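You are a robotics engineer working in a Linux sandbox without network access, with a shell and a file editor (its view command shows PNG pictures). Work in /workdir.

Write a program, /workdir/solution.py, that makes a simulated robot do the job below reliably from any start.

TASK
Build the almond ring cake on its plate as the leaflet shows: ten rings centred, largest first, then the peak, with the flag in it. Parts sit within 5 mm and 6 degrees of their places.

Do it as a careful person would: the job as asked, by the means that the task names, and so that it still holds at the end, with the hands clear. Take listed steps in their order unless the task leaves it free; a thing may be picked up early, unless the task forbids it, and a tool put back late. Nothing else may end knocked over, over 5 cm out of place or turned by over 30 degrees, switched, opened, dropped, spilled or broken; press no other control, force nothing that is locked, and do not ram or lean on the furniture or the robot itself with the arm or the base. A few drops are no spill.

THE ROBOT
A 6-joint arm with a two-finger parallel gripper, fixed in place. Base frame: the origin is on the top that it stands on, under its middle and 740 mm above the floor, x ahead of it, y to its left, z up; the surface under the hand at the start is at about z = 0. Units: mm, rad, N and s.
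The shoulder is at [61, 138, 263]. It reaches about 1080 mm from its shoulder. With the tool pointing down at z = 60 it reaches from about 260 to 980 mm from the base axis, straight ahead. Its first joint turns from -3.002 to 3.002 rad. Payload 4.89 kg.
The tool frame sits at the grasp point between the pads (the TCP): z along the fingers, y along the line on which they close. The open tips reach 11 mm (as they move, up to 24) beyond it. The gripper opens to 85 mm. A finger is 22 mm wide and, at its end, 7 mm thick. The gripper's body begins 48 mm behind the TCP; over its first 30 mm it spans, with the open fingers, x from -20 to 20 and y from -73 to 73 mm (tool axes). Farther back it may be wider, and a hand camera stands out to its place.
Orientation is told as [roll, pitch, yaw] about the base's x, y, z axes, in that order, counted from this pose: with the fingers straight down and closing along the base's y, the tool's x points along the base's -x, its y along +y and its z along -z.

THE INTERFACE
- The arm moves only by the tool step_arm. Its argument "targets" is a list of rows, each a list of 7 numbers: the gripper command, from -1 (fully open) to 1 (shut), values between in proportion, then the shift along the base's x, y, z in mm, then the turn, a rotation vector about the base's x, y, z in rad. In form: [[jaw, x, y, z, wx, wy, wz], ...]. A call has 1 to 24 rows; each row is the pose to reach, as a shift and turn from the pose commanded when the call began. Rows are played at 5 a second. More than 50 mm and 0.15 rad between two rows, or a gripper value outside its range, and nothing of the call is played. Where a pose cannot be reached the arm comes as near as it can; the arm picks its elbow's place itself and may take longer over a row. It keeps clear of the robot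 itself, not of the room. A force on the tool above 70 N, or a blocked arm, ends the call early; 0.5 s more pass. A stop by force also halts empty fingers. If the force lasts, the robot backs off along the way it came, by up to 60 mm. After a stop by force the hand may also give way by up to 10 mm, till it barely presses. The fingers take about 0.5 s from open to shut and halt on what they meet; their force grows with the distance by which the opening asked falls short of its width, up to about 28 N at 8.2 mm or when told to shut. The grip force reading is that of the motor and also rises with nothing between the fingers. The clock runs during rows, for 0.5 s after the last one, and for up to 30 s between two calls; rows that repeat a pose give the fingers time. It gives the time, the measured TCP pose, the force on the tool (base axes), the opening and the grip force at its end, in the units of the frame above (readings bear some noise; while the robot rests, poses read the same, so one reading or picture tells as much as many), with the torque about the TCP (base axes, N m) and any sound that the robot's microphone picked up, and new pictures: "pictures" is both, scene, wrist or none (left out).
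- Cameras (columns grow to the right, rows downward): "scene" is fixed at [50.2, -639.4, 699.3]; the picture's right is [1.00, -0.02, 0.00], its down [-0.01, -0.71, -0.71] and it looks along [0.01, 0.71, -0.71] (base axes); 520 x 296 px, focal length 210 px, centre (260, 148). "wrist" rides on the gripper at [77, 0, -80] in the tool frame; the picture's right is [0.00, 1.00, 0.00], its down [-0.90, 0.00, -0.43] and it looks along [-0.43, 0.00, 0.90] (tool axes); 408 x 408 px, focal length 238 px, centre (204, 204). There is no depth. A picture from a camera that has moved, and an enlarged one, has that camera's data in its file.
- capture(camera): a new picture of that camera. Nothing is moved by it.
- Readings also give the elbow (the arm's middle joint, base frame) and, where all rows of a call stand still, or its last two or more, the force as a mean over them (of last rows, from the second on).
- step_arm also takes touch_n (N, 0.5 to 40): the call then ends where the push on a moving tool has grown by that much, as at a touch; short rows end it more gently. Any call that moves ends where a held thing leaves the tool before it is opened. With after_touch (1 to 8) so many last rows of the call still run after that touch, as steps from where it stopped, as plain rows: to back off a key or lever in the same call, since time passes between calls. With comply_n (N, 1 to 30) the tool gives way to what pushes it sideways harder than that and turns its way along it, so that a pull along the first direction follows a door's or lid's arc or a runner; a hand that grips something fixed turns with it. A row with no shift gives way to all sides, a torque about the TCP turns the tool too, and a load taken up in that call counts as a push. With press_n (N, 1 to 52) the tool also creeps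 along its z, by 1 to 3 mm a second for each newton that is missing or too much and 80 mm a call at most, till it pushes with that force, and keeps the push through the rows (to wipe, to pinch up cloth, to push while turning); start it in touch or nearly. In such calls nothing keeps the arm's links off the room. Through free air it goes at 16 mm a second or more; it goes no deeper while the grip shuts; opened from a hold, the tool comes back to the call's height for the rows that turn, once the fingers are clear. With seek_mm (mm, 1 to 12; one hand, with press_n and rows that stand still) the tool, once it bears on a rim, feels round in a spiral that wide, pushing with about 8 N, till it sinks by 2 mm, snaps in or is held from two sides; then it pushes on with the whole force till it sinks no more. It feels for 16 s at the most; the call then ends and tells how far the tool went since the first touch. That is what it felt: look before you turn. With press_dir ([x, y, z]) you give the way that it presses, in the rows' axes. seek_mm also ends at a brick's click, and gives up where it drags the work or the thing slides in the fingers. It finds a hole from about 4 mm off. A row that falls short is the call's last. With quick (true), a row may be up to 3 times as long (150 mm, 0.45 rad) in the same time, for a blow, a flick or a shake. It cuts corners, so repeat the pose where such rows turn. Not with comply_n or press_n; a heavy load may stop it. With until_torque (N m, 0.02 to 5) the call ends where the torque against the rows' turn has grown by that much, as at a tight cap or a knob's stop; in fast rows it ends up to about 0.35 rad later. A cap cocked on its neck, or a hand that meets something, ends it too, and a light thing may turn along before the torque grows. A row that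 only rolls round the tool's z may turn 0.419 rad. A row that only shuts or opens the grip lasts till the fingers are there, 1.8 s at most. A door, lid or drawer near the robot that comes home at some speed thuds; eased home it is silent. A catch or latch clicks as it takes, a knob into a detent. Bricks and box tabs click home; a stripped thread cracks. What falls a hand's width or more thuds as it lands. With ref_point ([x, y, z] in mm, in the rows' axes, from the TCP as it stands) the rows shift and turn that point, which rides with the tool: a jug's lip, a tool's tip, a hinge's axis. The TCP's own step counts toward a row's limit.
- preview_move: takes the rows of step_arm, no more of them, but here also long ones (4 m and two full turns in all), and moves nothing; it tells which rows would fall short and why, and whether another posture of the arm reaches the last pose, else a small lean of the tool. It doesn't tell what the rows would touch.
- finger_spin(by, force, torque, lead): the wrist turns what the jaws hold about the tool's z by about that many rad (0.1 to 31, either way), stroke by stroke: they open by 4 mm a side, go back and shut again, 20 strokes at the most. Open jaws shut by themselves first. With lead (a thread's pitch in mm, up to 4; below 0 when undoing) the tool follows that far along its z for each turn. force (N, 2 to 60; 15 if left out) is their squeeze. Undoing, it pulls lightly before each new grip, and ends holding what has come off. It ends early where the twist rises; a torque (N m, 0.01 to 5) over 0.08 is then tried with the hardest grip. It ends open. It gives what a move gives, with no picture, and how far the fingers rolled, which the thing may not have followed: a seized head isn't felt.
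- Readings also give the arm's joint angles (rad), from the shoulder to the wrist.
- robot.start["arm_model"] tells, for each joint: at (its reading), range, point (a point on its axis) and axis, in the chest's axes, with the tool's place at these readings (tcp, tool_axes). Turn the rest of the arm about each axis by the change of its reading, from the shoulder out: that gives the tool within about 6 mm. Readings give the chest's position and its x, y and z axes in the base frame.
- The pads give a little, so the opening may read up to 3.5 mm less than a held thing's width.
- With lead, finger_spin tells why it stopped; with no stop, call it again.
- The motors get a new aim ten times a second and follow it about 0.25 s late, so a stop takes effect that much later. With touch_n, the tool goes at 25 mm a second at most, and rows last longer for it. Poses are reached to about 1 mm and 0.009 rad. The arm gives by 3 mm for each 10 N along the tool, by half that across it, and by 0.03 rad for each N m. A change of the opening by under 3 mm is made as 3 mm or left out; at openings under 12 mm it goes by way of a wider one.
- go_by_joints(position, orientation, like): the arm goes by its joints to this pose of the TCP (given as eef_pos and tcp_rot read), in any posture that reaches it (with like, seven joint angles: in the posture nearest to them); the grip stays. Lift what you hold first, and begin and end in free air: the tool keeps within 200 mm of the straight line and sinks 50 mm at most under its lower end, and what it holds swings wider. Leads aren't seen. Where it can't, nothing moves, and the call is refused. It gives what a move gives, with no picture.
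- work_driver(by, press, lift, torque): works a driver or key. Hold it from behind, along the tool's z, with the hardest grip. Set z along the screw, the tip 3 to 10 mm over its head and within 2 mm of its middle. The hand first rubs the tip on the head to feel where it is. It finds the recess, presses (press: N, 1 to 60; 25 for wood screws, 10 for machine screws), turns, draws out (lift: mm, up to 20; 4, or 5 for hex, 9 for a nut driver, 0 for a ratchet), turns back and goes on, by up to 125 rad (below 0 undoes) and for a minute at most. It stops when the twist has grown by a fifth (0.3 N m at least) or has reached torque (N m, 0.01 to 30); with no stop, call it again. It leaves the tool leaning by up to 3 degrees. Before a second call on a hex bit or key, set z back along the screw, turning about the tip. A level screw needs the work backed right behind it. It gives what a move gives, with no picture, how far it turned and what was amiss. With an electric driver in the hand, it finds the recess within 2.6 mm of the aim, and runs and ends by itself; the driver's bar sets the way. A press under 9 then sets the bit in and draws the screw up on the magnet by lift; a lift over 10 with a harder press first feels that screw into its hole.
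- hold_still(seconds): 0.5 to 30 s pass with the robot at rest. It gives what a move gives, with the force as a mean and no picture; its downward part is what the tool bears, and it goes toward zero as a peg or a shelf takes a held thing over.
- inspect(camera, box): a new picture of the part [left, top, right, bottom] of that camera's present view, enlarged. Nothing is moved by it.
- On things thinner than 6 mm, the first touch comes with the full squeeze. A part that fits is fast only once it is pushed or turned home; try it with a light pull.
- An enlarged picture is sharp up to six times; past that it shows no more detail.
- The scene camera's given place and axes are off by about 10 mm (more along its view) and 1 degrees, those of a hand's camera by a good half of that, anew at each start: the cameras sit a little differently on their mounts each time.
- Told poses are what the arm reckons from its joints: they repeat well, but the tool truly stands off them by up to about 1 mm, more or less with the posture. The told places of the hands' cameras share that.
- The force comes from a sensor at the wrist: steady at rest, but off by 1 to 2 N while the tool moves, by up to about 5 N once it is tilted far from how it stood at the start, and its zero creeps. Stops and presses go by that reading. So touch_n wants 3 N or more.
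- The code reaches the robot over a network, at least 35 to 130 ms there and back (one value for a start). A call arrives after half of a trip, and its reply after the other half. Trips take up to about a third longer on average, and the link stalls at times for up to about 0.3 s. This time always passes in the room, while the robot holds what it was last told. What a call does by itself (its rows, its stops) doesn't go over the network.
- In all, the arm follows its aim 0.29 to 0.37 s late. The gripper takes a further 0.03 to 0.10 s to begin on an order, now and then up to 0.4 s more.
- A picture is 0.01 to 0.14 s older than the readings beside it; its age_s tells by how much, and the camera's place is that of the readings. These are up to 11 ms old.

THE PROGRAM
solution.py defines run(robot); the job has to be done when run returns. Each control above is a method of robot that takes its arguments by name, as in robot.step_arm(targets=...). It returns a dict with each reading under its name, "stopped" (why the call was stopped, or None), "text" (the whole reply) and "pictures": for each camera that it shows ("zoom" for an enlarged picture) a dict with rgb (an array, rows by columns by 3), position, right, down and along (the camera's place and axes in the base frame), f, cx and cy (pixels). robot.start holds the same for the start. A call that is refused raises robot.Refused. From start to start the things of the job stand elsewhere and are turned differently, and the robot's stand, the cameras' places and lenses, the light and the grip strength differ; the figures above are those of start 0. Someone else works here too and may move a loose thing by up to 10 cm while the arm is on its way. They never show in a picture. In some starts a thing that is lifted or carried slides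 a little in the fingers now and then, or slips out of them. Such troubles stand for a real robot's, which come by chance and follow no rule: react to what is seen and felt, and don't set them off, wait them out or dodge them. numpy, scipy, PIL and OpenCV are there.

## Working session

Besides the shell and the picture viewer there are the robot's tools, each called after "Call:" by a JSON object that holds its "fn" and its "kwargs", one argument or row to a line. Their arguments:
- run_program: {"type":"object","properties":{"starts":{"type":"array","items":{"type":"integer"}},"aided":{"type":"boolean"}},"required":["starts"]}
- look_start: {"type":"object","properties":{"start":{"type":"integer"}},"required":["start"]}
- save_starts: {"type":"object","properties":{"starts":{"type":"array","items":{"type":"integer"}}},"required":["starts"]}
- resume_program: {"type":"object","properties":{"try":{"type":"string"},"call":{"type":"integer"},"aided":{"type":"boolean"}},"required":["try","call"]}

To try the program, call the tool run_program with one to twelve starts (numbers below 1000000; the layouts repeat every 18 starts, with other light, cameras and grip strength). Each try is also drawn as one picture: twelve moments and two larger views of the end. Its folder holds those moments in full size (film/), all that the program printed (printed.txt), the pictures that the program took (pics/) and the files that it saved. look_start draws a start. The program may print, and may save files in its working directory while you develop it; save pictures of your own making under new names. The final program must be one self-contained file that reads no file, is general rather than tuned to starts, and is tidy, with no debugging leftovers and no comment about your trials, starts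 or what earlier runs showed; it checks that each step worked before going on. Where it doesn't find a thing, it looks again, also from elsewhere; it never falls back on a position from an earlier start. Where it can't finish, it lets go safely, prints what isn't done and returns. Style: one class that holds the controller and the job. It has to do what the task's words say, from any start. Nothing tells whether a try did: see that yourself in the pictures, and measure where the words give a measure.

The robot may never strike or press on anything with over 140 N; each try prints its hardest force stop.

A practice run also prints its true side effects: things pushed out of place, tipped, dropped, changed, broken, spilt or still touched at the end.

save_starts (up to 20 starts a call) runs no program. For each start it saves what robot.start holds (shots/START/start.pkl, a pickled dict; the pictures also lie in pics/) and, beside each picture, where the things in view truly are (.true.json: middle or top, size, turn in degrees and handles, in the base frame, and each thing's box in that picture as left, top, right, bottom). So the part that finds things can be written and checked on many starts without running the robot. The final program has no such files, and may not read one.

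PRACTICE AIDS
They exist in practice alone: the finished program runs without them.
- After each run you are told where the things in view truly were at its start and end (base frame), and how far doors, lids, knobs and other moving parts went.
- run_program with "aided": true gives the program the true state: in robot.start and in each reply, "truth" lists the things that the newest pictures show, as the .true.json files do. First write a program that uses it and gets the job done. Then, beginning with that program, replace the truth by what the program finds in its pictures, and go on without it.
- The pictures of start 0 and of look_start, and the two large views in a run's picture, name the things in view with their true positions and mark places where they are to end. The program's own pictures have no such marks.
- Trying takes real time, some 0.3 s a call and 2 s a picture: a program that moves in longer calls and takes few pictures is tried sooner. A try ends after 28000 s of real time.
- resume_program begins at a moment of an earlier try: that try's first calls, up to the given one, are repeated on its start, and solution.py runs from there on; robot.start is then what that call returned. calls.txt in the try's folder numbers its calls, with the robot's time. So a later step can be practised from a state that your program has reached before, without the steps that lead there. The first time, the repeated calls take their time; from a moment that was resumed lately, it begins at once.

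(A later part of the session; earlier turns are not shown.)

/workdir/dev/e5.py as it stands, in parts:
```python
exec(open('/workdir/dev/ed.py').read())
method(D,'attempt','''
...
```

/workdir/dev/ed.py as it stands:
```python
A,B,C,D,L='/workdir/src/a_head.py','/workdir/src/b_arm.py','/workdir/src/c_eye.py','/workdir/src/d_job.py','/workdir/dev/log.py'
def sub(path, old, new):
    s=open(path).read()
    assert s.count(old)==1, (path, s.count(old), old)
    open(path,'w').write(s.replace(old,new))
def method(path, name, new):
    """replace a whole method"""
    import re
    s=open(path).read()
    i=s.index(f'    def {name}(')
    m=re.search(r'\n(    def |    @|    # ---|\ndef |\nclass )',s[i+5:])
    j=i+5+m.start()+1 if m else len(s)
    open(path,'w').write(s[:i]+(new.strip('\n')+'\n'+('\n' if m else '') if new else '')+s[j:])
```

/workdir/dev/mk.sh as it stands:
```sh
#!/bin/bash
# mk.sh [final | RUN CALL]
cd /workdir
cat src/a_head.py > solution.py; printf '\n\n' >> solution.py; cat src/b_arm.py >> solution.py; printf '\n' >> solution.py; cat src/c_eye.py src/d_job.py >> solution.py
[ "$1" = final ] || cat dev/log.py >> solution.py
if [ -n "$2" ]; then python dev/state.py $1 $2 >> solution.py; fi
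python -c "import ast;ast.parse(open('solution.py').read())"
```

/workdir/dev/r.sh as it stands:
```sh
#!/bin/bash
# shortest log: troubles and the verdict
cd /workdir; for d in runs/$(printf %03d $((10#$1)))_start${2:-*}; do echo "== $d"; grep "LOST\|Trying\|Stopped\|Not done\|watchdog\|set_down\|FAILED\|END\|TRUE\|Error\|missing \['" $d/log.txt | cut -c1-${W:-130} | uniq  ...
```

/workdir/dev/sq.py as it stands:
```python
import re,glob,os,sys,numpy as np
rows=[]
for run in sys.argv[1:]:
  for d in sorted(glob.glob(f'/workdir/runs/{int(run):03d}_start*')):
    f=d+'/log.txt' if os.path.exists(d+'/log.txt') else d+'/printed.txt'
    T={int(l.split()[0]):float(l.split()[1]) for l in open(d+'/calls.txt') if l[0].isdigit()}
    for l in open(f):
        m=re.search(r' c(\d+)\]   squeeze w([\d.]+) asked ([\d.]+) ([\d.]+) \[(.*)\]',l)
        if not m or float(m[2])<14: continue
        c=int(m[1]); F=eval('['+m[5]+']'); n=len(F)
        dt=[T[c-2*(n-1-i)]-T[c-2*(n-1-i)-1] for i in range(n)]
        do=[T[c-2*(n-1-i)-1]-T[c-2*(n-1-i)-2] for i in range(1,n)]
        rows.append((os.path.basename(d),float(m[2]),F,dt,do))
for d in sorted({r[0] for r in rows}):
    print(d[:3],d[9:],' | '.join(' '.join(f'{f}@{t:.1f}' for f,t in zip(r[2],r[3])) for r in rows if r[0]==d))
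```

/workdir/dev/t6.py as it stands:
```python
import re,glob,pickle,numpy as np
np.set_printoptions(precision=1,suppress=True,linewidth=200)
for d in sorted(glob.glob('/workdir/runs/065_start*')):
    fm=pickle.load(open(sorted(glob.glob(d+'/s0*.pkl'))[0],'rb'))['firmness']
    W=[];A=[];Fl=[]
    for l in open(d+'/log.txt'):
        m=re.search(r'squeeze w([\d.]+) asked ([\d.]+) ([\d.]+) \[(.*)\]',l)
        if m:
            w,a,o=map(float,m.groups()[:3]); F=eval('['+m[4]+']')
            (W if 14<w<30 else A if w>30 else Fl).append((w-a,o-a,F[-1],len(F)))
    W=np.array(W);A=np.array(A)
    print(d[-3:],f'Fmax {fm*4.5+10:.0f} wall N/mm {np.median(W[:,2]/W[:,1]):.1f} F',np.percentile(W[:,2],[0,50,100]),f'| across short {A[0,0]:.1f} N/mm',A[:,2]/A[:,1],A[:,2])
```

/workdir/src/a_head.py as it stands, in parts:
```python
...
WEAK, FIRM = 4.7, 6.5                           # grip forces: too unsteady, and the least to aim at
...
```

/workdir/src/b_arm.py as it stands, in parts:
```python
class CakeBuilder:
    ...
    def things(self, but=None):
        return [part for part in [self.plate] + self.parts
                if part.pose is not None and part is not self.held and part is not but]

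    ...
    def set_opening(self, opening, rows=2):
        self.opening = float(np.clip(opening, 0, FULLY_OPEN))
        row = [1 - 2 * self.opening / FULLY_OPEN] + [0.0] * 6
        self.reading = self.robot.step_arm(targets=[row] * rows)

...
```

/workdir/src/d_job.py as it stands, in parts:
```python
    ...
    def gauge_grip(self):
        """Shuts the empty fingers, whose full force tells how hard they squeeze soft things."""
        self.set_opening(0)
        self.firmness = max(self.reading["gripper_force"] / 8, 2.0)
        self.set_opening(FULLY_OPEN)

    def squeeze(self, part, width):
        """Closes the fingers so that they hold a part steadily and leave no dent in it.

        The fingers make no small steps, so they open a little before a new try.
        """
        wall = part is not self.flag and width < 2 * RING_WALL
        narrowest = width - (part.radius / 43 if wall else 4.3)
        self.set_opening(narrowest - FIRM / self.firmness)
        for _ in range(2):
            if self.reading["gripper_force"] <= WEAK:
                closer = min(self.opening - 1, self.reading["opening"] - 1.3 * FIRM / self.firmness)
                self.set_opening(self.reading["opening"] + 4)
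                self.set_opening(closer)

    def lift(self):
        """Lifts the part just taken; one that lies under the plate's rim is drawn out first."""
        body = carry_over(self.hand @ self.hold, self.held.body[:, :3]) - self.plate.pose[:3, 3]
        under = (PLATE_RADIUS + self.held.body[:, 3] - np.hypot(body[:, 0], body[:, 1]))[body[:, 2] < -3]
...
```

Call:
{"fn": "run_program", "kwargs": {
  "starts": [504,505,507,508,509,513,514,515,516,517,519,520],
  "aided": true
}}

```text
start 504: the program ran to its end; ended at 703 s after 352 calls; force stops 0; side effects: none; picture: runs/066_start504/film.png
truly, at the start (base frame, mm): footed cake plate middle [650.0, -73.0, 15.0], turned 145.0 degrees; almond ring middle [408.0, -377.0, 16.0], turned -41.0 degrees; almond ring middle [942.0, 152.0, 16.0], turned 44.0 degrees; almond ring middle [240.0, -252.0, 16.0], turned 47.0 degrees; almond ring middle [555.0, -284.0, 16.0], turned -117.0 degrees; almond ring middle [822.0, 17.0, 16.0], turned 44.0 degrees; almond ring middle [811.0, 315.0, 16.0], turned 44.0 degrees; almond ring middle [774.0, 172.0, 16.0], turned 44.0 degrees; almond ring middle [398.0, -192.0, 16.0], turned -77.0 degrees; almond ring middle [329.0, -86.0, 16.0], turned -51.0 degrees; almond ring middle [725.0, 81.0, 16.0], turned 44.0 degrees; almond peak middle [841.0, 221.0, 21.0], turned -151.0 degrees; cake flag middle [677.0, 128.0, 12.0], turned -127.0 degrees; ring cake leaflet middle [414.0, 235.0, 133.0], turned 37.0 degrees; right cooling board middle [816.0, 164.0, 14.0], turned 44.0 degrees
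truly, at the end (base frame, mm): footed cake plate middle [650.0, -73.0, 15.0], turned 145.0 degrees; almond ring middle [649.0, -72.0, 38.0], turned -3.0 degrees; almond ring middle [649.0, -73.0, 54.0], turned 35.0 degrees; almond ring middle [651.0, -74.0, 70.0], turned 88.0 degrees; almond ring middle [648.0, -72.0, 86.0], turned -89.0 degrees; almond ring middle [650.0, -72.0, 102.0], turned 34.0 degrees; almond ring middle [650.0, -72.0, 118.0], turned 13.0 degrees; almond ring middle [650.0, -72.0, 134.0], turned 25.0 degrees; almond ring middle [650.0, -73.0, 150.0], turned -55.0 degrees; almond ring middle [650.0, -73.0, 166.0], turned -30.0 degrees; almond ring middle [651.0, -73.0, 182.0], turned 35.0 degrees; almond peak middle [650.0, -72.0, 203.0], turned -161.0 degrees; cake flag middle [638.0, -80.0, 229.0], turned -149.0 degrees

start 505: the program ran to its end; ended at 964 s after 470 calls; force stops 0; side effects: none; picture: runs/066_start505/film.png
truly, at the start (base frame, mm): footed cake plate middle [625.0, -34.0, 15.0], turned -135.0 degrees; almond ring middle [367.0, -422.0, 15.0], turned -46.0 degrees; almond ring middle [945.0, 103.0, 16.0], turned 62.0 degrees; almond ring middle [286.0, -230.0, 16.0], turned 45.0 degrees; almond ring middle [593.0, -239.0, 16.0], turned -52.0 degrees; almond ring middle [825.0, 19.0, 16.0], turned 45.0 degrees; almond ring middle [808.0, 316.0, 16.0], turned 45.0 degrees; almond ring middle [774.0, 174.0, 16.0], turned 45.0 degrees; almond ring middle [434.0, -167.0, 16.0], turned 12.0 degrees; almond ring middle [390.0, -53.0, 16.0], turned -100.0 degrees; almond ring middle [715.0, 108.0, 16.0], turned 164.0 degrees; almond peak middle [711.0, 251.0, 21.0], turned 45.0 degrees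; cake flag middle [667.0, 145.0, 12.0], turned 116.0 degrees; left cooling board middle [414.0, -237.0, 4.0], turned 45.0 degrees
truly, at the end (base frame, mm): footed cake plate middle [625.0, -34.0, 15.0], turned -135.0 degrees; almond ring middle [625.0, -34.0, 38.0], turned 4.0 degrees; almond ring middle [625.0, -34.0, 54.0], turned -8.0 degrees; almond ring middle [626.0, -34.0, 70.0], turned 65.0 degrees; almond ring middle [625.0, -35.0, 86.0], turned -32.0 degrees; almond ring middle [625.0, -33.0, 102.0], turned 34.0 degrees; almond ring middle [625.0, -34.0, 118.0], turned 25.0 degrees; almond ring middle [625.0, -33.0, 134.0], turned 26.0 degrees; almond ring middle [625.0, -34.0, 150.0], turned 33.0 degrees; almond ring middle [625.0, -35.0, 166.0], turned -84.0 degrees; almond ring middle [626.0, -35.0, 182.0], turned -144.0 degrees; almond peak middle [626.0, -33.0, 203.0], turned 26.0 degrees; cake flag middle [616.0, -43.0, 229.0], turned -134.0 degrees; ring cake leaflet middle [413.0, 222.0, 133.0], turned 52.0 degrees

start 507: the program ran to its end; ended at 823 s after 382 calls; force stops 0; side effects: none; picture: runs/066_start507/film.png
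truly, at the start (base frame, mm): footed cake plate middle [557.0, 6.0, 15.0], turned 39.0 degrees; almond ring middle [368.0, -384.0, 16.0], turned 92.0 degrees; almond ring middle [935.0, 194.0, 16.0], turned -161.0 degrees; almond ring middle [185.0, -277.0, 14.0], turned -61.0 degrees; almond ring middle [541.0, -278.0, 16.0], turned -80.0 degrees; almond ring middle [834.0, 33.0, 16.0], turned -107.0 degrees; almond ring middle [827.0, 307.0, 16.0], turned 40.0 degrees; almond ring middle [780.0, 168.0, 16.0], turned 40.0 degrees; almond ring middle [408.0, -188.0, 16.0], turned 45.0 degrees; almond ring middle [362.0, -70.0, 16.0], turned 59.0 degrees; almond ring middle [720.0, 102.0, 16.0], turned 50.0 degrees; almond peak middle [696.0, 202.0, 21.0], turned -54.0 degrees; cake flag middle [699.0, 121.0, 22.0], turned -14.0 degrees; ring cake leaflet middle [385.0, 199.0, 133.0], turned 50.0 degrees; right cooling board middle [822.0, 157.0, 14.0], turned 40.0 degrees
truly, at the end (base frame, mm): footed cake plate middle [557.0, 6.0, 15.0], turned 39.0 degrees; almond ring middle [557.0, 6.0, 38.0], turned 122.0 degrees; almond ring middle [558.0, 6.0, 54.0], turned 139.0 degrees; almond ring middle [557.0, 6.0, 70.0], turned 20.0 degrees; almond ring middle [556.0, 6.0, 86.0], turned -60.0 degrees; almond ring middle [557.0, 5.0, 102.0], turned -107.0 degrees; almond ring middle [557.0, 7.0, 118.0], turned 19.0 degrees; almond ring middle [557.0, 7.0, 134.0], turned 34.0 degrees; almond ring middle [557.0, 6.0, 150.0], turned 65.0 degrees; almond ring middle [557.0, 5.0, 166.0], turned 89.0 degrees; almond ring middle [558.0, 5.0, 182.0], turned 40.0 degrees; almond peak middle [558.0, 7.0, 203.0], turned -65.0 degrees; cake flag middle [549.0, -4.0,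 229.0], turned -133.0 degrees; ring cake leaflet middle [385.0, 200.0, 133.0], turned 50.0 degrees

start 508: the program ran to its end; ended at 791 s after 375 calls; force stops 0; side effects: none; picture: runs/066_start508/film.png
truly, at the start (base frame, mm): footed cake plate middle [563.0, 4.0, 15.0], turned 45.0 degrees; almond ring middle [424.0, -357.0, 16.0], turned 45.0 degrees; almond ring middle [967.0, 173.0, 16.0], turned -115.0 degrees; almond ring middle [205.0, -268.0, 14.0], turned 175.0 degrees; almond ring middle [595.0, -252.0, 16.0], turned -97.0 degrees; almond ring middle [833.0, 35.0, 16.0], turned -71.0 degrees; almond ring middle [785.0, 332.0, 16.0], turned 33.0 degrees; almond ring middle [774.0, 173.0, 16.0], turned 45.0 degrees; almond ring middle [467.0, -139.0, 16.0], turned -50.0 degrees; almond ring middle [342.0, -124.0, 16.0], turned -84.0 degrees; almond ring middle [727.0, 81.0, 16.0], turned 45.0 degrees; almond peak middle [721.0, 245.0, 21.0], turned 141.0 degrees; cake flag middle [693.0, 140.0, 12.0], turned 127.0 degrees; left cooling board middle [414.0, -237.0, 4.0], turned 45.0 degrees; ring cake leaflet middle [361.0, 177.0, 133.0], turned 50.0 degrees
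truly, at the end (base frame, mm): footed cake plate middle [563.0, 4.0, 15.0], turned 45.0 degrees; almond ring middle [563.0, 4.0, 38.0], turned 88.0 degrees; almond ring middle [563.0, 4.0, 54.0], turned -115.0 degrees; almond ring middle [563.0, 4.0, 70.0], turned -155.0 degrees; almond ring middle [564.0, 4.0, 86.0], turned -78.0 degrees; almond ring middle [564.0, 4.0, 102.0], turned -80.0 degrees; almond ring middle [564.0, 5.0, 118.0], turned 18.0 degrees; almond ring middle [564.0, 3.0, 134.0], turned 35.0 degrees; almond ring middle [563.0, 4.0, 150.0], turned -18.0 degrees; almond ring middle [564.0, 3.0, 166.0], turned -50.0 degrees; almond ring middle [564.0, 3.0, 182.0], turned 35.0 degrees; almond peak middle [563.0, 4.0, 202.0], turned 111.0 degrees; cake flag middle [572.0, -7.0, 229.0], turned -53.0 degrees; ring cake leaflet middle [363.0, 176.0, 133.0], turned 50.0 degrees

start 509: the program ran to its end; ended at 911 s after 427 calls; force stops 0; side effects: none; picture: runs/066_start509/film.png
truly, at the start (base frame, mm): footed cake plate middle [557.0, 18.0, 15.0], turned 40.0 degrees; almond ring middle [370.0, -410.0, 16.0], turned 25.0 degrees; almond ring middle [976.0, 129.0, 16.0], turned 166.0 degrees; almond ring middle [212.0, -265.0, 15.0], turned 163.0 degrees; almond ring middle [577.0, -248.0, 16.0], turned -149.0 degrees; almond ring middle [825.0, 19.0, 16.0], turned 45.0 degrees; almond ring middle [855.0, 276.0, 16.0], turned -146.0 degrees; almond ring middle [774.0, 173.0, 16.0], turned 45.0 degrees; almond ring middle [468.0, -147.0, 16.0], turned -108.0 degrees; almond ring middle [345.0, -123.0, 16.0], turned -150.0 degrees; almond ring middle [727.0, 81.0, 16.0], turned 45.0 degrees; almond peak middle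 [728.0, 240.0, 21.0], turned -91.0 degrees; cake flag middle [690.0, 117.0, 12.0], turned -69.0 degrees; ring cake leaflet middle [387.0, 208.0, 133.0], turned 41.0 degrees; right cooling board middle [817.0, 166.0, 14.0], turned 45.0 degrees; washing basin middle [590.0, 612.0, 43.0], turned 45.0 degrees
truly, at the end (base frame, mm): footed cake plate middle [557.0, 18.0, 15.0], turned 40.0 degrees; almond ring middle [557.0, 19.0, 38.0], turned 75.0 degrees; almond ring middle [557.0, 19.0, 54.0], turned 166.0 degrees; almond ring middle [557.0, 18.0, 70.0], turned -169.0 degrees; almond ring middle [557.0, 19.0, 86.0], turned -128.0 degrees; almond ring middle [558.0, 19.0, 102.0], turned 44.0 degrees; almond ring middle [557.0, 19.0, 118.0], turned -151.0 degrees; almond ring middle [557.0, 19.0, 134.0], turned 35.0 degrees; almond ring middle [557.0, 18.0, 150.0], turned -77.0 degrees; almond ring middle [557.0, 18.0, 166.0], turned -131.0 degrees; almond ring middle [557.0, 19.0, 182.0], turned 45.0 degrees; almond peak middle [557.0, 18.0, 203.0], turned -110.0 degrees; cake flag middle [544.0, 13.0, 229.0], turned -156.0 degrees; ring cake leaflet middle [386.0, 207.0, 133.0], turned 42.0 degrees

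start 513: the program ran to its end; ended at 917 s after 419 calls; force stops 0; side effects: none; picture: runs/066_start513/film.png
truly, at the start (base frame, mm): footed cake plate middle [569.0, 11.0, 15.0], turned 48.0 degrees; almond ring middle [395.0, -438.0, 14.0], turned -122.0 degrees; almond ring middle [974.0, 154.0, 16.0], turned 122.0 degrees; almond ring middle [302.0, -221.0, 16.0], turned 136.0 degrees; almond ring middle [583.0, -263.0, 16.0], turned 22.0 degrees; almond ring middle [848.0, 26.0, 16.0], turned 49.0 degrees; almond ring middle [807.0, 304.0, 16.0], turned -132.0 degrees; almond ring middle [786.0, 176.0, 16.0], turned 49.0 degrees; almond ring middle [472.0, -191.0, 16.0], turned -46.0 degrees; almond ring middle [378.0, -87.0, 16.0], turned 116.0 degrees; almond ring middle [745.0, 81.0, 16.0], turned 49.0 degrees; almond peak middle [869.0, 248.0, 21.0], turned 150.0 degrees; cake flag middle [647.0, 168.0, 12.0], turned -68.0 degrees; left cooling board middle [414.0, -237.0, 4.0], turned 45.0 degrees; ring cake leaflet middle [411.0, 219.0, 133.0], turned 53.0 degrees
truly, at the end (base frame, mm): footed cake plate middle [569.0, 11.0, 15.0], turned 48.0 degrees; almond ring middle [570.0, 10.0, 38.0], turned -72.0 degrees; almond ring middle [569.0, 11.0, 54.0], turned 32.0 degrees; almond ring middle [568.0, 11.0, 70.0], turned 155.0 degrees; almond ring middle [569.0, 10.0, 86.0], turned 42.0 degrees; almond ring middle [569.0, 10.0, 102.0], turned 48.0 degrees; almond ring middle [570.0, 11.0, 118.0], turned -159.0 degrees; almond ring middle [570.0, 10.0, 134.0], turned 39.0 degrees; almond ring middle [569.0, 10.0, 150.0], turned -25.0 degrees; almond ring middle [569.0, 10.0, 166.0], turned 135.0 degrees;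 almond ring middle [567.0, 11.0, 182.0], turned 39.0 degrees; almond peak middle [570.0, 11.0, 203.0], turned 127.0 degrees; cake flag middle [563.0, -1.0, 229.0], turned -117.0 degrees; ring cake leaflet middle [409.0, 221.0, 133.0], turned 52.0 degrees

start 514: the program ran to its end; ended at 1010 s after 496 calls; force stops 0; side effects: none; picture: runs/066_start514/film.png
truly, at the start (base frame, mm): footed cake plate middle [561.0, 34.0, 15.0], turned 47.0 degrees; almond ring middle [358.0, -427.0, 15.0], turned -25.0 degrees; almond ring middle [937.0, 187.0, 16.0], turned 135.0 degrees; almond ring middle [219.0, -261.0, 16.0], turned 176.0 degrees; almond ring middle [563.0, -318.0, 16.0], turned 25.0 degrees; almond ring middle [823.0, 45.0, 16.0], turned -107.0 degrees; almond ring middle [818.0, 296.0, 16.0], turned -156.0 degrees; almond ring middle [774.0, 173.0, 16.0], turned 45.0 degrees; almond ring middle [443.0, -242.0, 16.0], turned -61.0 degrees; almond ring middle [357.0, -129.0, 16.0], turned 142.0 degrees; almond ring middle [684.0, 120.0, 16.0], turned 29.0 degrees; almond peak middle [719.0, 228.0, 21.0], turned 100.0 degrees; cake flag middle [661.0, 187.0, 42.0], turned 45.0 degrees; ring cake leaflet middle [372.0, 160.0, 133.0], turned 42.0 degrees
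truly, at the end (base frame, mm): footed cake plate middle [561.0, 34.0, 15.0], turned 47.0 degrees; almond ring middle [561.0, 35.0, 38.0], turned 15.0 degrees; almond ring middle [562.0, 35.0, 54.0], turned 76.0 degrees; almond ring middle [560.0, 34.0, 70.0], turned -153.0 degrees; almond ring middle [561.0, 35.0, 86.0], turned 50.0 degrees; almond ring middle [562.0, 34.0, 102.0], turned -102.0 degrees; almond ring middle [562.0, 34.0, 118.0], turned -174.0 degrees; almond ring middle [561.0, 35.0, 134.0], turned 34.0 degrees; almond ring middle [559.0, 35.0, 150.0], turned -32.0 degrees; almond ring middle [562.0, 34.0, 166.0], turned 171.0 degrees; almond ring middle [560.0, 35.0, 182.0], turned -60.0 degrees; almond peak middle [561.0, 35.0, 203.0], turned 80.0 degrees; cake flag middle [574.0, 30.0, 229.0], turned -19.0 degrees; ring cake leaflet middle [374.0, 157.0, 133.0], turned 43.0 degrees

start 515: the program ran to its end; ended at 1116 s after 509 calls; force stops 0; side effects: none; picture: runs/066_start515/film.png
truly, at the start (base frame, mm): footed cake plate middle [601.0, 49.0, 15.0], turned 45.0 degrees; almond ring middle [414.0, -372.0, 16.0], turned -43.0 degrees; almond ring middle [964.0, 202.0, 16.0], turned 46.0 degrees; almond ring middle [323.0, -192.0, 16.0], turned 43.0 degrees; almond ring middle [621.0, -252.0, 16.0], turned 174.0 degrees; almond ring middle [871.0, 56.0, 16.0], turned 131.0 degrees; almond ring middle [826.0, 379.0, 16.0], turned 137.0 degrees; almond ring middle [894.0, 302.0, 16.0], turned -47.0 degrees; almond ring middle [449.0, -141.0, 16.0], turned 97.0 degrees; almond ring middle [433.0, 1.0, 16.0], turned -40.0 degrees; almond ring middle [704.0, 184.0, 16.0], turned -16.0 degrees; almond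 peak middle [791.0, 281.0, 21.0], turned -65.0 degrees; cake flag middle [639.0, 227.0, 12.0], turned 155.0 degrees; left cooling board middle [450.0, -203.0, 4.0], turned 43.0 degrees; ring cake leaflet middle [373.0, 191.0, 133.0], turned 48.0 degrees
truly, at the end (base frame, mm): footed cake plate middle [601.0, 49.0, 15.0], turned 45.0 degrees; almond ring middle [601.0, 49.0, 38.0], turned 6.0 degrees; almond ring middle [601.0, 49.0, 54.0], turned -34.0 degrees; almond ring middle [598.0, 49.0, 70.0], turned 85.0 degrees; almond ring middle [599.0, 49.0, 86.0], turned -165.0 degrees; almond ring middle [601.0, 49.0, 102.0], turned 98.0 degrees; almond ring middle [601.0, 49.0, 118.0], turned 117.0 degrees; almond ring middle [601.0, 49.0, 134.0], turned 95.0 degrees; almond ring middle [601.0, 50.0, 150.0], turned 118.0 degrees; almond ring middle [601.0, 49.0, 166.0], turned -37.0 degrees; almond ring middle [602.0, 48.0, 182.0], turned -26.0 degrees; almond peak middle [602.0, 49.0, 203.0], turned -77.0 degrees; cake flag middle [589.0, 42.0, 229.0], turned -150.0 degrees; ring cake leaflet middle [371.0, 190.0, 133.0], turned 47.0 degrees

start 516: the program ran to its end; ended at 764 s after 372 calls; force stops 0; side effects: none; picture: runs/066_start516/film.png
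truly, at the start (base frame, mm): footed cake plate middle [590.0, -2.0, 15.0], turned -43.0 degrees; almond ring middle [417.0, -374.0, 16.0], turned 104.0 degrees; almond ring middle [943.0, 156.0, 16.0], turned 45.0 degrees; almond ring middle [187.0, -257.0, 14.0], turned -87.0 degrees; almond ring middle [534.0, -253.0, 16.0], turned 40.0 degrees; almond ring middle [825.0, 19.0, 16.0], turned 45.0 degrees; almond ring middle [861.0, 277.0, 16.0], turned -87.0 degrees; almond ring middle [774.0, 173.0, 16.0], turned 45.0 degrees; almond ring middle [423.0, -183.0, 16.0], turned 40.0 degrees; almond ring middle [341.0, -86.0, 16.0], turned 133.0 degrees; almond ring middle [727.0, 81.0, 16.0], turned 45.0 degrees; almond peak middle [711.0, 251.0, 21.0], turned 45.0 degrees; cake flag middle [655.0, 125.0, 11.0], turned -169.0 degrees; ring cake leaflet middle [406.0, 218.0, 133.0], turned 49.0 degrees; blue t-shirt middle [588.0, 622.0, 37.0], its own corners (two of the hem, then the upper outer ends) [[630.0, 643.0, 5.0], [595.0, 601.0, 5.0], [532.0, 539.0, 5.0], [584.0, 691.0, 5.0]], the middle of its top edge [566.0, 602.0, 61.0], 19% lying open; washing basin middle [590.0, 612.0, 43.0], turned 45.0 degrees
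truly, at the end (base frame, mm): footed cake plate middle [590.0, -2.0, 15.0], turned -43.0 degrees; almond ring middle [590.0, -3.0, 38.0], turned 154.0 degrees; almond ring middle [591.0, -2.0, 54.0], turned -33.0 degrees; almond ring middle [591.0, -2.0, 70.0], turned -27.0 degrees; almond ring middle [590.0, -2.0, 86.0], turned 60.0 degrees; almond ring middle [590.0, -3.0, 102.0], turned 35.0 degrees; almond ring middle [590.0, -3.0, 118.0], turned -107.0 degrees; almond ring middle [590.0, -2.0, 134.0], turned 26.0 degrees; almond ring middle [591.0, -3.0, 150.0], turned 72.0 degrees; almond ring middle [591.0, -3.0, 166.0], turned 164.0 degrees; almond ring middle [592.0, -2.0, 182.0], turned 35.0 degrees; almond peak middle [589.0, -3.0, 202.0], turned 22.0 degrees; cake flag middle [601.0, 5.0, 228.0], turned 31.0 degrees; ring cake leaflet middle [405.0, 219.0, 133.0], turned 50.0 degrees

start 517: the program ran to its end; ended at 802 s after 377 calls; force stops 0; side effects: none; picture: runs/066_start517/film.png
truly, at the start (base frame, mm): footed cake plate middle [548.0, 12.0, 15.0], turned 46.0 degrees; almond ring middle [360.0, -384.0, 16.0], turned 42.0 degrees; almond ring middle [969.0, 153.0, 16.0], turned -6.0 degrees; almond ring middle [286.0, -230.0, 16.0], turned 45.0 degrees; almond ring middle [579.0, -227.0, 16.0], turned -111.0 degrees; almond ring middle [807.0, 37.0, 16.0], turned 113.0 degrees; almond ring middle [788.0, 331.0, 16.0], turned 87.0 degrees; almond ring middle [774.0, 173.0, 16.0], turned 45.0 degrees; almond ring middle [437.0, -260.0, 16.0], turned 40.0 degrees; almond ring middle [371.0, -99.0, 16.0], turned 143.0 degrees; almond ring middle [714.0, 99.0, 16.0], turned 65.0 degrees; almond peak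 middle [711.0, 251.0, 21.0], turned 45.0 degrees; ring cake leaflet middle [337.0, 158.0, 133.0], turned 51.0 degrees; right cooling board middle [817.0, 166.0, 14.0], turned 45.0 degrees; left cooling board middle [414.0, -237.0, 4.0], turned 45.0 degrees
truly, at the end (base frame, mm): footed cake plate middle [548.0, 12.0, 15.0], turned 46.0 degrees; almond ring middle [548.0, 12.0, 38.0], turned 91.0 degrees; almond ring middle [548.0, 13.0, 54.0], turned -85.0 degrees; almond ring middle [548.0, 12.0, 70.0], turned 75.0 degrees; almond ring middle [549.0, 12.0, 86.0], turned -90.0 degrees; almond ring middle [549.0, 13.0, 102.0], turned 103.0 degrees; almond ring middle [547.0, 12.0, 118.0], turned 67.0 degrees; almond ring middle [547.0, 12.0, 134.0], turned 35.0 degrees; almond ring middle [547.0, 12.0, 150.0], turned 61.0 degrees; almond ring middle [548.0, 12.0, 166.0], turned 162.0 degrees; almond ring middle [548.0, 12.0, 182.0], turned 54.0 degrees; almond peak middle [549.0, 12.0, 203.0], turned 13.0 degrees; cake flag middle [536.0, 5.0, 229.0], turned -151.0 degrees; ring cake leaflet middle [338.0, 157.0, 133.0], turned 53.0 degrees

start 519: the program ran to its end; ended at 766 s after 365 calls; force stops 0; side effects: none; picture: runs/066_start519/film.png
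truly, at the start (base frame, mm): footed cake plate middle [563.0, 21.0, 15.0], turned 38.0 degrees; almond ring middle [457.0, -401.0, 16.0], turned -152.0 degrees; almond ring middle [943.0, 156.0, 16.0], turned 45.0 degrees; almond ring middle [197.0, -285.0, 14.0], turned -73.0 degrees; almond ring middle [544.0, -255.0, 16.0], turned 46.0 degrees; almond ring middle [825.0, 19.0, 16.0], turned 45.0 degrees; almond ring middle [810.0, 327.0, 16.0], turned 88.0 degrees; almond ring middle [774.0, 173.0, 16.0], turned 45.0 degrees; almond ring middle [402.0, -185.0, 16.0], turned -120.0 degrees; almond ring middle [345.0, -89.0, 16.0], turned -117.0 degrees; almond ring middle [694.0, 116.0, 16.0], turned -86.0 degrees; almond peak middle [711.0, 251.0, 21.0], turned 45.0 degrees; cake flag middle [911.0, 48.0, 12.0], turned 123.0 degrees; ring cake leaflet middle [365.0, 167.0, 133.0], turned 42.0 degrees; blue t-shirt middle [588.0, 622.0, 37.0], its own corners (two of the hem, then the upper outer ends) [[630.0, 643.0, 5.0], [595.0, 601.0, 5.0], [532.0, 539.0, 5.0], [584.0, 691.0, 5.0]], the middle of its top edge [566.0, 602.0, 61.0], 19% lying open; washing basin middle [590.0, 612.0, 43.0], turned 45.0 degrees
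truly, at the end (base frame, mm): footed cake plate middle [563.0, 21.0, 15.0], turned 38.0 degrees; almond ring middle [562.0, 22.0, 38.0], turned -122.0 degrees; almond ring middle [563.0, 22.0, 54.0], turned -35.0 degrees; almond ring middle [563.0, 23.0, 70.0], turned -44.0 degrees; almond ring middle [563.0, 22.0, 86.0], turned 67.0 degrees; almond ring middle [563.0, 21.0, 102.0], turned 44.0 degrees; almond ring middle [563.0, 22.0, 118.0], turned 69.0 degrees; almond ring middle [562.0, 22.0, 134.0], turned 34.0 degrees; almond ring middle [562.0, 22.0, 150.0], turned -89.0 degrees; almond ring middle [564.0, 22.0, 166.0], turned -87.0 degrees; almond ring middle [563.0, 22.0, 182.0], turned -85.0 degrees; almond peak middle [563.0, 23.0, 203.0], turned 24.0 degrees; cake flag middle [552.0, 15.0, 229.0], turned -147.0 degrees; ring cake leaflet middle [363.0, 165.0, 133.0], turned 42.0 degrees

start 520: the program ran to its end; ended at 773 s after 367 calls; force stops 0; side effects: none; picture: runs/066_start520/film.png
truly, at the start (base frame, mm): footed cake plate middle [601.0, -40.0, 15.0], turned -132.0 degrees; almond ring middle [397.0, -367.0, 16.0], turned 42.0 degrees; almond ring middle [957.0, 144.0, 16.0], turned -130.0 degrees; almond ring middle [194.0, -250.0, 15.0], turned 70.0 degrees; almond ring middle [528.0, -261.0, 16.0], turned 42.0 degrees; almond ring middle [825.0, 19.0, 16.0], turned 45.0 degrees; almond ring middle [812.0, 330.0, 16.0], turned -114.0 degrees; almond ring middle [787.0, 162.0, 16.0], turned 116.0 degrees; almond ring middle [415.0, -194.0, 16.0], turned 42.0 degrees; almond ring middle [389.0, -112.0, 16.0], turned -140.0 degrees; almond ring middle [942.0, 309.0, 8.0], turned 11.0 degrees; almond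 peak middle [865.0, 216.0, 21.0], turned 88.0 degrees; cake flag middle [706.0, 117.0, 12.0], turned 136.0 degrees; ring cake leaflet middle [398.0, 194.0, 133.0], turned 42.0 degrees
truly, at the end (base frame, mm): footed cake plate middle [601.0, -40.0, 15.0], turned -132.0 degrees; almond ring middle [600.0, -41.0, 38.0], turned 82.0 degrees; almond ring middle [601.0, -40.0, 54.0], turned 151.0 degrees; almond ring middle [600.0, -40.0, 70.0], turned 113.0 degrees; almond ring middle [601.0, -41.0, 86.0], turned 61.0 degrees; almond ring middle [602.0, -41.0, 102.0], turned 33.0 degrees; almond ring middle [601.0, -40.0, 118.0], turned -134.0 degrees; almond ring middle [601.0, -41.0, 134.0], turned 95.0 degrees; almond ring middle [602.0, -40.0, 150.0], turned 63.0 degrees; almond ring middle [600.0, -41.0, 166.0], turned -132.0 degrees; almond ring middle [601.0, -40.0, 182.0], turned -17.0 degrees; almond peak middle [601.0, -40.0, 203.0], turned 81.0 degrees; cake flag middle [588.0, -45.0, 229.0], turned -157.0 degrees; ring cake leaflet middle [397.0, 192.0, 133.0], turned 42.0 degrees
```

```bash
cd /workdir; dev/r.sh 66; python dev/sq.py 66
```

```text
== runs/066_start504
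Trying again: the 90 mm ring has moved.
[702s p129 c351] END level 12 cpu 32
TRUE off/z/tilt 1/0/0 1/0/0 1/0/0 2/0/0 1/0/0 1/0/0 1/0/0 0/0/0 0/0/0 1/0/0 1/0/0 0/0/0
== runs/066_start505
[344s p62 c168]   LOST 90 mm ring [798.7, 350.8, 67.9] stopped in row 6: the held thing left the tool; the commanded pose is now t
Trying again: the 90 mm ring slipped out of the fingers.
[363s p65 c179]   LOST 90 mm ring [745.3, 245.6, 88.2] stopped in row 7: the held thing left the tool; the commanded pose is now t
Trying again: the 90 mm ring slipped out of the fingers.
Trying again: the 60 mm ring has slid in the fingers.
[563s p105 c286]   LOST 50 mm ring [624.0, -32.5, 223.4] stopped in row 15: the held thing left the tool; the commanded pose is no
Trying again: the 50 mm ring slipped out of the fingers.
[710s p135 c361]   LOST flag [628.3, 157.7, 72.4] stopped in row 5: the held thing left the tool; the commanded pose is now the me
Trying again: the flag slipped out of the fingers.
[742s p140 c376]   LOST flag [632.9, 154.8, 69.4] stopped in row 5: the held thing left the tool; the commanded pose is now the me
Trying again: the flag slipped out of the fingers.
[964s p168 c469] END level 12 cpu 46
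TRUE off/z/tilt 0/0/0 0/0/0 1/0/0 1/0/0 1/0/0 0/0/0 1/0/0 0/0/0 1/0/0 1/0/0 1/0/0 2/0/0
== runs/066_start507
Trying again: the 80 mm ring has slid in the fingers.
[823s p135 c381] END level 12 cpu 32
TRUE off/z/tilt 0/0/0 1/0/0 0/0/0 1/0/0 1/0/0 1/0/0 1/0/0 0/0/0 1/0/0 1/0/0 1/0/0 2/0/0
== runs/066_start508
Trying again: the 140 mm ring has slid in the fingers.
Trying again: the 90 mm ring has slid in the fingers.
[791s p132 c374] END level 12 cpu 33
TRUE off/z/tilt 0/0/0 0/0/0 0/0/0 1/0/0 1/0/0 1/0/0 1/0/0 0/0/0 1/0/0 1/0/0 0/-0/0 1/0/0
== runs/066_start509
[233s p38 c106]   LOST 120 mm ring [260.9, -266.1, 71.3] stopped in row 6: the held thing left the tool; the commanded pose is now
Trying again: the 120 mm ring slipped out of the fingers.
[385s p66 c183]   LOST 90 mm ring [552.4, 53.3, 166.3] stopped in row 13: the held thing left the tool; the commanded pose is now 
Trying again: the 90 mm ring slipped out of the fingers.
[911s p153 c426] END level 12 cpu 35
TRUE off/z/tilt 1/0/0 1/0/0 0/0/0 1/0/0 1/0/0 1/0/0 1/0/0 0/0/0 0/0/0 1/0/0 0/0/0 1/0/0
== runs/066_start513
[917s p149 c418] END level 12 cpu 35
TRUE off/z/tilt 1/0/0 0/0/0 1/0/0 1/0/0 1/0/0 1/0/0 1/0/0 1/0/0 1/0/0 2/0/0 1/0/0 1/0/0
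== runs/066_start514
[310s p55 c152]   LOST 100 mm ring [601.4, 75.5, 147.0] stopped in row 9: the held thing left the tool; the commanded pose is now 
Trying again: the 100 mm ring slipped out of the fingers.
[334s p60 c163]   close look FAILED 100 mm ring
[357s p68 c179]   close look FAILED 100 mm ring
[508s p95 c247]   LOST 110 mm ring [595.5, -177.0, 66.5] stopped in row 5: the held thing left the tool; the commanded pose is now
Trying again: the 110 mm ring slipped out of the fingers.
[1010s p183 c495] END level 12 cpu 58
TRUE off/z/tilt 1/0/0 1/0/0 1/0/0 1/0/0 1/0/0 1/0/0 1/0/0 2/0/0 1/0/0 1/0/0 1/0/0 1/0/0
== runs/066_start515
[240s p38 c107]   LOST 120 mm ring [359.2, -157.8, 65.0] stopped in row 5: the held thing left the tool; the commanded pose is now
Trying again: the 120 mm ring slipped out of the fingers.
Trying again: the 120 mm ring has slid in the fingers.
[357s p60 c168]   LOST 100 mm ring [648.1, 89.0, 146.6] stopped in row 9: the held thing left the tool; the commanded pose is now 
Trying again: the 100 mm ring slipped out of the fingers.
[370s p63 c175]   close look FAILED 100 mm ring
[389s p67 c183]   close look FAILED 100 mm ring
[571s p99 c265]   LOST 80 mm ring [679.3, 168.7, 67.2] stopped in row 12: the held thing left the tool; the commanded pose is now 
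Trying again: the 80 mm ring slipped out of the fingers.
[627s p109 c291]   LOST 80 mm ring [718.4, 122.1, 195.4] stopped in row 7: the held thing left the tool; the commanded pose is now
Trying again: the 80 mm ring slipped out of the fingers.
Trying again: the 80 mm ring has slid in the fingers.
[1116s p183 c508] END level 12 cpu 54
TRUE off/z/tilt 0/0/0 0/0/0 3/0/0 2/0/0 0/0/0 0/0/0 0/0/0 1/0/0 0/0/0 1/0/0 1/0/0 0/0/2
== runs/066_start516
Trying again: the 130 mm ring has slid in the fingers.
Trying again: something is in the way of the fingers at the flag.
[764s p133 c371] END level 12 cpu 32
TRUE off/z/tilt 1/0/0 1/0/0 1/0/0 0/0/0 1/0/0 1/0/0 0/0/0 1/0/0 1/0/0 2/0/0 1/-0/0 1/-1/2
== runs/066_start517
Trying again: the 100 mm ring has moved.
[802s p133 c376] END level 12 cpu 34
TRUE off/z/tilt 0/0/0 1/0/0 0/0/0 1/0/0 1/0/0 1/0/0 1/0/0 1/0/0 0/0/0 0/0/0 1/0/0 1/0/0
== runs/066_start519
[766s p128 c364] END level 12 cpu 33
TRUE off/z/tilt 1/0/0 1/0/0 2/0/0 1/0/0 0/0/0 1/0/0 1/0/0 1/0/0 1/0/0 1/0/0 2/0/0 2/0/0
== runs/066_start520
Trying again: the 120 mm ring has slid in the fingers.
[773s p130 c366] END level 12 cpu 32
TRUE off/z/tilt 1/0/0 0/0/0 1/0/0 1/0/0 1/0/0 0/0/0 1/0/0 1/0/0 1/0/0 0/0/0 0/0/0 1/0/0
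066 504 9.1@1.3 | 9.4@1.2 | 9.1@1.3 | 6.9@1.3 | 7.0@1.3 | 6.9@1.2 | 6.8@1.3 | 5.9@1.3 | 8.4@1.3 | 7.2@1.9 | 9.0@1.3
066 505 13.2@1.3 | 6.7@1.3 | 13.9@1.3 | 10.7@1.4 | 8.0@1.3 | 9.6@1.4 | 8.4@1.3 | 9.0@1.4 | 10.3@1.5 | 10.5@2.1 | 14.2@2.2 | 8.1@1.3 | 9.3@1.3 | 13.9@2.0 | 23.6@1.3
066 507 11.1@2.2 | 11.3@1.4 | 11.0@2.1 | 11.2@1.3 | 10.6@1.4 | 8.9@1.4 | 10.6@1.4 | 8.7@1.4 | 11.8@2.3 | 11.0@1.6 | 10.1@1.3
066 508 18.2@1.4 | 13.1@1.6 | 14.3@1.4 | 14.3@1.5 | 9.7@1.6 | 9.3@1.4 | 10.6@1.4 | 11.6@2.1 | 15.5@2.0 | 10.7@1.4 | 11.8@1.4
066 509 15.4@1.3 | 12.7@1.3 | 13.0@1.4 | 15.4@1.3 | 12.5@1.3 | 10.2@1.4 | 9.5@1.4 | 9.8@1.4 | 10.3@1.3 | 9.0@1.4 | 8.1@2.0 | 15.1@1.4 | 8.2@2.0 | 14.5@2.2
066 513 12.1@1.4 | 19.6@1.4 | 15.1@1.4 | 11.7@1.4 | 12.4@2.2 | 11.5@1.6 | 12.9@1.3 | 11.8@1.4 | 12.2@1.3 | 9.5@2.3 | 15.5@2.0 | 15.3@1.6 | 18.0@1.4 | 23.1@2.1
066 514 9.7@1.2 | 10.4@1.2 | 8.0@1.2 | 8.3@1.2 | 8.9@1.2 | 8.9@1.2 | 9.6@1.2 | 9.9@1.2 | 8.2@1.3 | 8.5@1.2 | 7.7@1.2 | 11.3@1.4 | 10.3@1.8 | 7.7@1.2 | 11.5@1.2
066 515 11.9@1.4 | 7.5@1.4 | 7.8@1.4 | 7.0@1.4 | 8.5@1.4 | 9.0@1.3 | 7.6@2.0 | 8.6@1.4 | 7.7@1.4 | 6.2@1.4 | 7.9@1.4 | 10.1@1.4 | 11.1@1.4 | 10.9@1.4 | 11.4@1.4
066 516 5.6@1.3 | 12.2@1.2 | 11.5@1.6 | 9.5@1.3 | 8.2@1.2 | 7.5@1.3 | 8.6@1.3 | 7.7@1.3 | 8.4@1.2 | 6.0@1.3 | 13.2@1.9
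066 517 14.2@1.3 | 14.5@1.3 | 14.1@1.3 | 14.2@1.3 | 8.0@1.4 | 10.1@1.3 | 10.2@1.4 | 9.4@1.3 | 14.0@2.0 | 11.2@2.1 | 15.3@2.0
066 519 9.9@1.3 | 15.2@1.5 | 12.1@2.1 | 10.6@1.2 | 10.8@1.3 | 10.6@1.4 | 10.0@1.5 | 13.3@1.9 | 13.1@2.2 | 13.4@1.6 | 17.4@1.5
066 520 17.4@1.3 | 13.3@1.5 | 14.7@1.4 | 14.7@1.4 | 13.9@1.3 | 14.1@1.3 | 14.2@1.4 | 11.9@2.3 | 17.8@2.3 | 14.6@2.0 | 14.5@1.3
```

```bash
cd /workdir; grep "grip\|squeeze\|look\|inspect" runs/066_start513/log.txt | cut -c1-170 | sed -n '1,14p;38,80p'; for s in 508 520; do grep -A2 " grip 1[34]0" runs/066_start$s/log.txt | cut -c1-150; done; sed -i 's/065_start/066_start/; s/fm\*4.5+10/fm*8/' dev/t6.py; python dev/t6.py
```

```text
[136s p21 c58] look 140 mm ring n1 share 0.84/384 [ 395.6 -437.    15. ] t2.2 err[0.6 1.  1. ] T5 seat-off 
[136s p21 c58]   grip 140 mm ring cost 0.0 angles [-74.1   1.4   1.7  -0.9] room 48
[144s p22 c62]   squeeze w18.2 asked 14.6 16.7 [12.1]
[171s p27 c75] look 140 mm ring n1 share 0.90/576 [569.5  10.4  38.6] t0.1 err[-0.5  0.4  0.6] T0 seat-off [ 0.4 -0.4  0.3]
[181s p29 c79] look 130 mm ring n1 share 0.95/384 [974.3 154.7  16.2] t0.3 err[0.3 0.7 0.2] T0 seat-off 
[181s p29 c79]   grip 130 mm ring cost 0.7 angles [ 1.3 -0.2  0.3 88.7] room 24
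[190s p30 c83]   squeeze w18.3 asked 14.9 17.9 [19.6]
[219s p35 c96] look 130 mm ring n1 share 0.93/438 [569.1  11.4  54. ] t0.1 err[0.1 0.4 0. ] T0 seat-off [-0.   0.6 -0.3]
[231s p37 c101] look 120 mm ring n1 share 0.96/384 [ 302.1 -221.4   16.4] t0.3 err[ 0.1 -0.4  0.4] T0 seat-off 
[231s p37 c101]   grip 120 mm ring cost 0.0 angles [-57.4   0.2   0.3  -2.6] room 41
[239s p38 c105]   squeeze w18.4 asked 15.2 17.9 [15.1]
[266s p43 c118] look 120 mm ring n1 share 0.93/401 [567.8  11.   70.5] t0.1 err[-0.2  0.   0.5] T0 seat-off [-1.3  0.3  0.2]
[277s p45 c123] look 110 mm ring n1 share 0.94/384 [ 582.8 -262.9   16.3] t0.4 err[-0.2  0.1  0.3] T0 seat-off 
[277s p45 c123]   grip 110 mm ring cost 0.0 angles [-44.7   0.2   0.3  -0.3] room 46
[537s p93 c251]   grip 70 mm ring cost 0.0 angles [-42.3   0.1   0.3  -2.7] room 40
[545s p94 c255]   squeeze w70.0 asked 63.8 65.7 [9.5]
[571s p99 c268] look 70 mm ring n1 share 0.97/147 [569.   10.9 150.2] t0.2 err[-0.  -0.1  0.2] T0 seat-off [-0.1 -0.1 -0.1]
[583s p101 c273] look 60 mm ring n1 share 0.92/288 [378.4 -86.7  16.1] t0.3 err[0.4 0.3 0.1] T0 seat-off 
[583s p101 c273]   grip 60 mm ring cost 0.0 angles [-39.4   0.1   0.3  -5.6] room 42
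[591s p102 c277]   squeeze w60.0 asked 53.8 57.4 [15.5]
[616s p107 c290] look 60 mm ring n1 share 0.92/146 [568.8  10.6 166.4] t0.1 err[-0.2  0.6  0.4] T0 seat-off [-0.3 -0.5  0.1]
[625s p109 c294] look 50 mm ring n1 share 0.86/284 [745.4  80.9  16.2] t0.2 err[ 0.4 -0.1  0.2] T0 seat-off 
[625s p109 c294]   grip 50 mm ring cost 0.0 angles [-4.5 -0.   0.2  4.5] room 42
[632s p110 c298]   squeeze w50.0 asked 43.8 46.4 [15.3]
[655s p115 c310] look 50 mm ring n1 share 0.96/143 [566.4  12.1 182.3] t0.1 err[-0.6  0.1  0.3] T0 seat-off [-2.7  1.1  0. ]
[663s p117 c314] look peak n1 share 0.88/176 [868.5 247.8  21. ] t0.1 err[-0.5 -0.2 -0. ] T0 seat-off 
[663s p117 c314]   grip peak cost 0.1 angles [ 7.9 -0.1  0.   7.1] room 37
[670s p118 c318]   squeeze w38.0 asked 31.8 35.3 [18.0]
[696s p123 c331] look peak n1 share 0.98/97 [569.7  11.  202.8] t0.4 err[-0.3  0.  -0.2] T0 seat-off [ 0.7 -0.1  0. ]
[705s p125 c335] look flag n1 share 0.97/254 [646.9 167.9  12.1] t90.0 err[-0.1 -0.1  0.1] T90 seat-off 
[705s p125 c335]   grip flag cost 6.3 angles [  4.6   0.   -0.  -72.6] room 11
[715s p126 c339]   squeeze w66.5 asked 60.3 66.1 [23.1]
[739s p130 c350] look flag n1 share 1.00/250 [727.   85.2  11.3] t89.4 err[ 0.   0.2 -0.7] T90 seat-off 
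[739s p130 c350]   grip flag cost 0.3 angles [ -4.5   0.   -0.  -77.7] room 33
[749s p131 c354]   squeeze w13.0 asked 6.8 12.9 [31.3]
[795s p137 c371] look flag n37 share 0.88/349 [562.8  -4.1 228. ] t5.6 err[-0.2 -0.1 -0. ] T5 seat-off [-0.1 -1.5  0.4]
[795s p137 c371]   grip flag cost 2.4 angles [ -14.2    0.    -0.  -100.2] room 20
[808s p137 c375]   squeeze w13.0 asked 6.8 12.9 [31.3]
[841s p141 c387] look flag n37 share 0.89/344 [563.8  -1.4 228.6] t0.8 err[ 0.8 -0.4 -0.4] T0 seat-off [ 1.3  0.4 -0.3]
[866s p145 c396] inspect 12 -> 12 0.96/392 0.97/103 0.81/74 0.71/62 0.80/66 0.70/66 0.67/85 0.64/84 0.71/82 0.66/88 0.44/95 0.96/244
[137s p21 c59]   grip 140 mm ring cost 0.0 angles [-66.9   0.2   0.1   6.9] room 48
[142s p22 c62]   lower left 0.0 [-0.2 -0.2 -0.3] F [1.0, -1.0, 0.7] 
[144s p22 c63]   squeeze w18.2 asked 14.9 17.8 [18.2]
--
[185s p31 c85]   grip 130 mm ring cost 0.7 angles [  1.7   0.1  -0.  -76.7] room 22
[193s p32 c88]   lower left 0.0 [ 0.5 -1.   0.1] F [1.2, -0.2, 1.1] 
[195s p32 c89]   squeeze w18.3 asked 15.1 17.5 [13.1]
[128s p21 c57]   grip 140 mm ring cost 0.0 angles [-70.4   0.    0.   -4.6] room 48
[134s p22 c60]   lower left 0.0 [-0.2  0.2 -0.5] F [-0.2, -0.5, -0.2] 
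[135s p22 c61]   squeeze w18.2 asked 14.1 17.6 [17.4]
--
[169s p29 c78]   grip 130 mm ring cost 0.5 angles [ 1.6 -0.   0.  73.4] room 27
[176s p30 c81]   lower left 0.0 [0.2 0.1 0.1] F [-0.1, -0.4, -0.5] 
[177s p30 c82]   squeeze w18.3 asked 14.3 16.8 [13.3]
504 Fmax 18 wall N/mm 2.1 F [6.8 7.  9.4] | across short 7.2 N/mm [1.7 1.9 2.  1.7] [5.9 8.4 7.2 9. ]
505 Fmax 33 wall N/mm 4.0 F [ 6.7  9.6 13.9] | across short 5.9 N/mm [4.8 3.8 3.4 3.9 4.3 4.4] [10.5 14.2  8.1  9.3 13.9 23.6]
507 Fmax 17 wall N/mm 2.7 F [ 8.9 11.  11.3] | across short 7.4 N/mm [2.9 2.4 2.4 2.7] [ 8.7 11.8 11.  10.1]
508 Fmax 31 wall N/mm 5.3 F [ 9.3 13.1 18.2] | across short 6.0 N/mm [4.1 5.2 5.9 6.2] [11.6 15.5 10.7 11.8]
509 Fmax 25 wall N/mm 4.1 F [ 9.  11.4 15.4] | across short 6.4 N/mm [3.4 4.2 3.4 3.7] [ 8.1 15.1  8.2 14.5]
513 Fmax 28 wall N/mm 5.8 F [11.5 12.2 19.6] | across short 6.2 N/mm [5.  4.3 5.9 5.1 4. ] [ 9.5 15.5 15.3 18.  23.1]
514 Fmax 21 wall N/mm 2.9 F [ 7.7  8.9 10.4] | across short 6.7 N/mm [2.6 2.6 2.5 2.7] [11.3 10.3  7.7 11.5]
515 Fmax 20 wall N/mm 2.3 F [ 6.2  7.8 11.9] | across short 6.9 N/mm [2.5 2.5 2.5 2.5] [10.1 11.1 10.9 11.4]
516 Fmax 29 wall N/mm 3.7 F [ 5.6  8.6 12.2] | across short 6.1 N/mm [3.  3.4 2.7 3.7] [ 7.7  8.4  6.  13.2]
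517 Fmax 30 wall N/mm 5.0 F [ 8.  14.1 14.5] | across short 6.0 N/mm [3.5 5.2 4.1 4.9] [ 9.4 14.  11.2 15.3]
519 Fmax 26 wall N/mm 4.3 F [ 9.9 10.6 15.2] | across short 6.3 N/mm [4.3 3.4 4.3 4.6] [13.3 13.1 13.4 17.4]
520 Fmax 21 wall N/mm 4.7 F [13.3 14.2 17.4] | across short 6.8 N/mm [3.7 4.  4.6 4.5] [11.9 17.8 14.6 14.5]
```

```bash
cd /workdir; cat > dev/e1.py <<'E'
exec(open('/workdir/dev/ed.py').read())
sub(D,'max(self.reading["gripper_force"] / 8, 2.0)','max(self.reading["gripper_force"] / 6.5, 2.0)')
sub(D,'''whose full force tells how hard they squeeze soft things.''','''whose full force tells roughly how hard they squeeze soft things.''')
sub(D,'''                self.set_opening(closer)
''','''                self.set_opening(closer)
        force, short = self.reading["gripper_force"], self.reading["opening"] - self.opening
        if part is not self.flag and force > WEAK:
            self.firmness = (self.firmness + 2 * np.clip(force / max(short, 1), 2, 6)) / 3
''')
E
python dev/e1.py; dev/mk.sh
```

```text
(no output)
```

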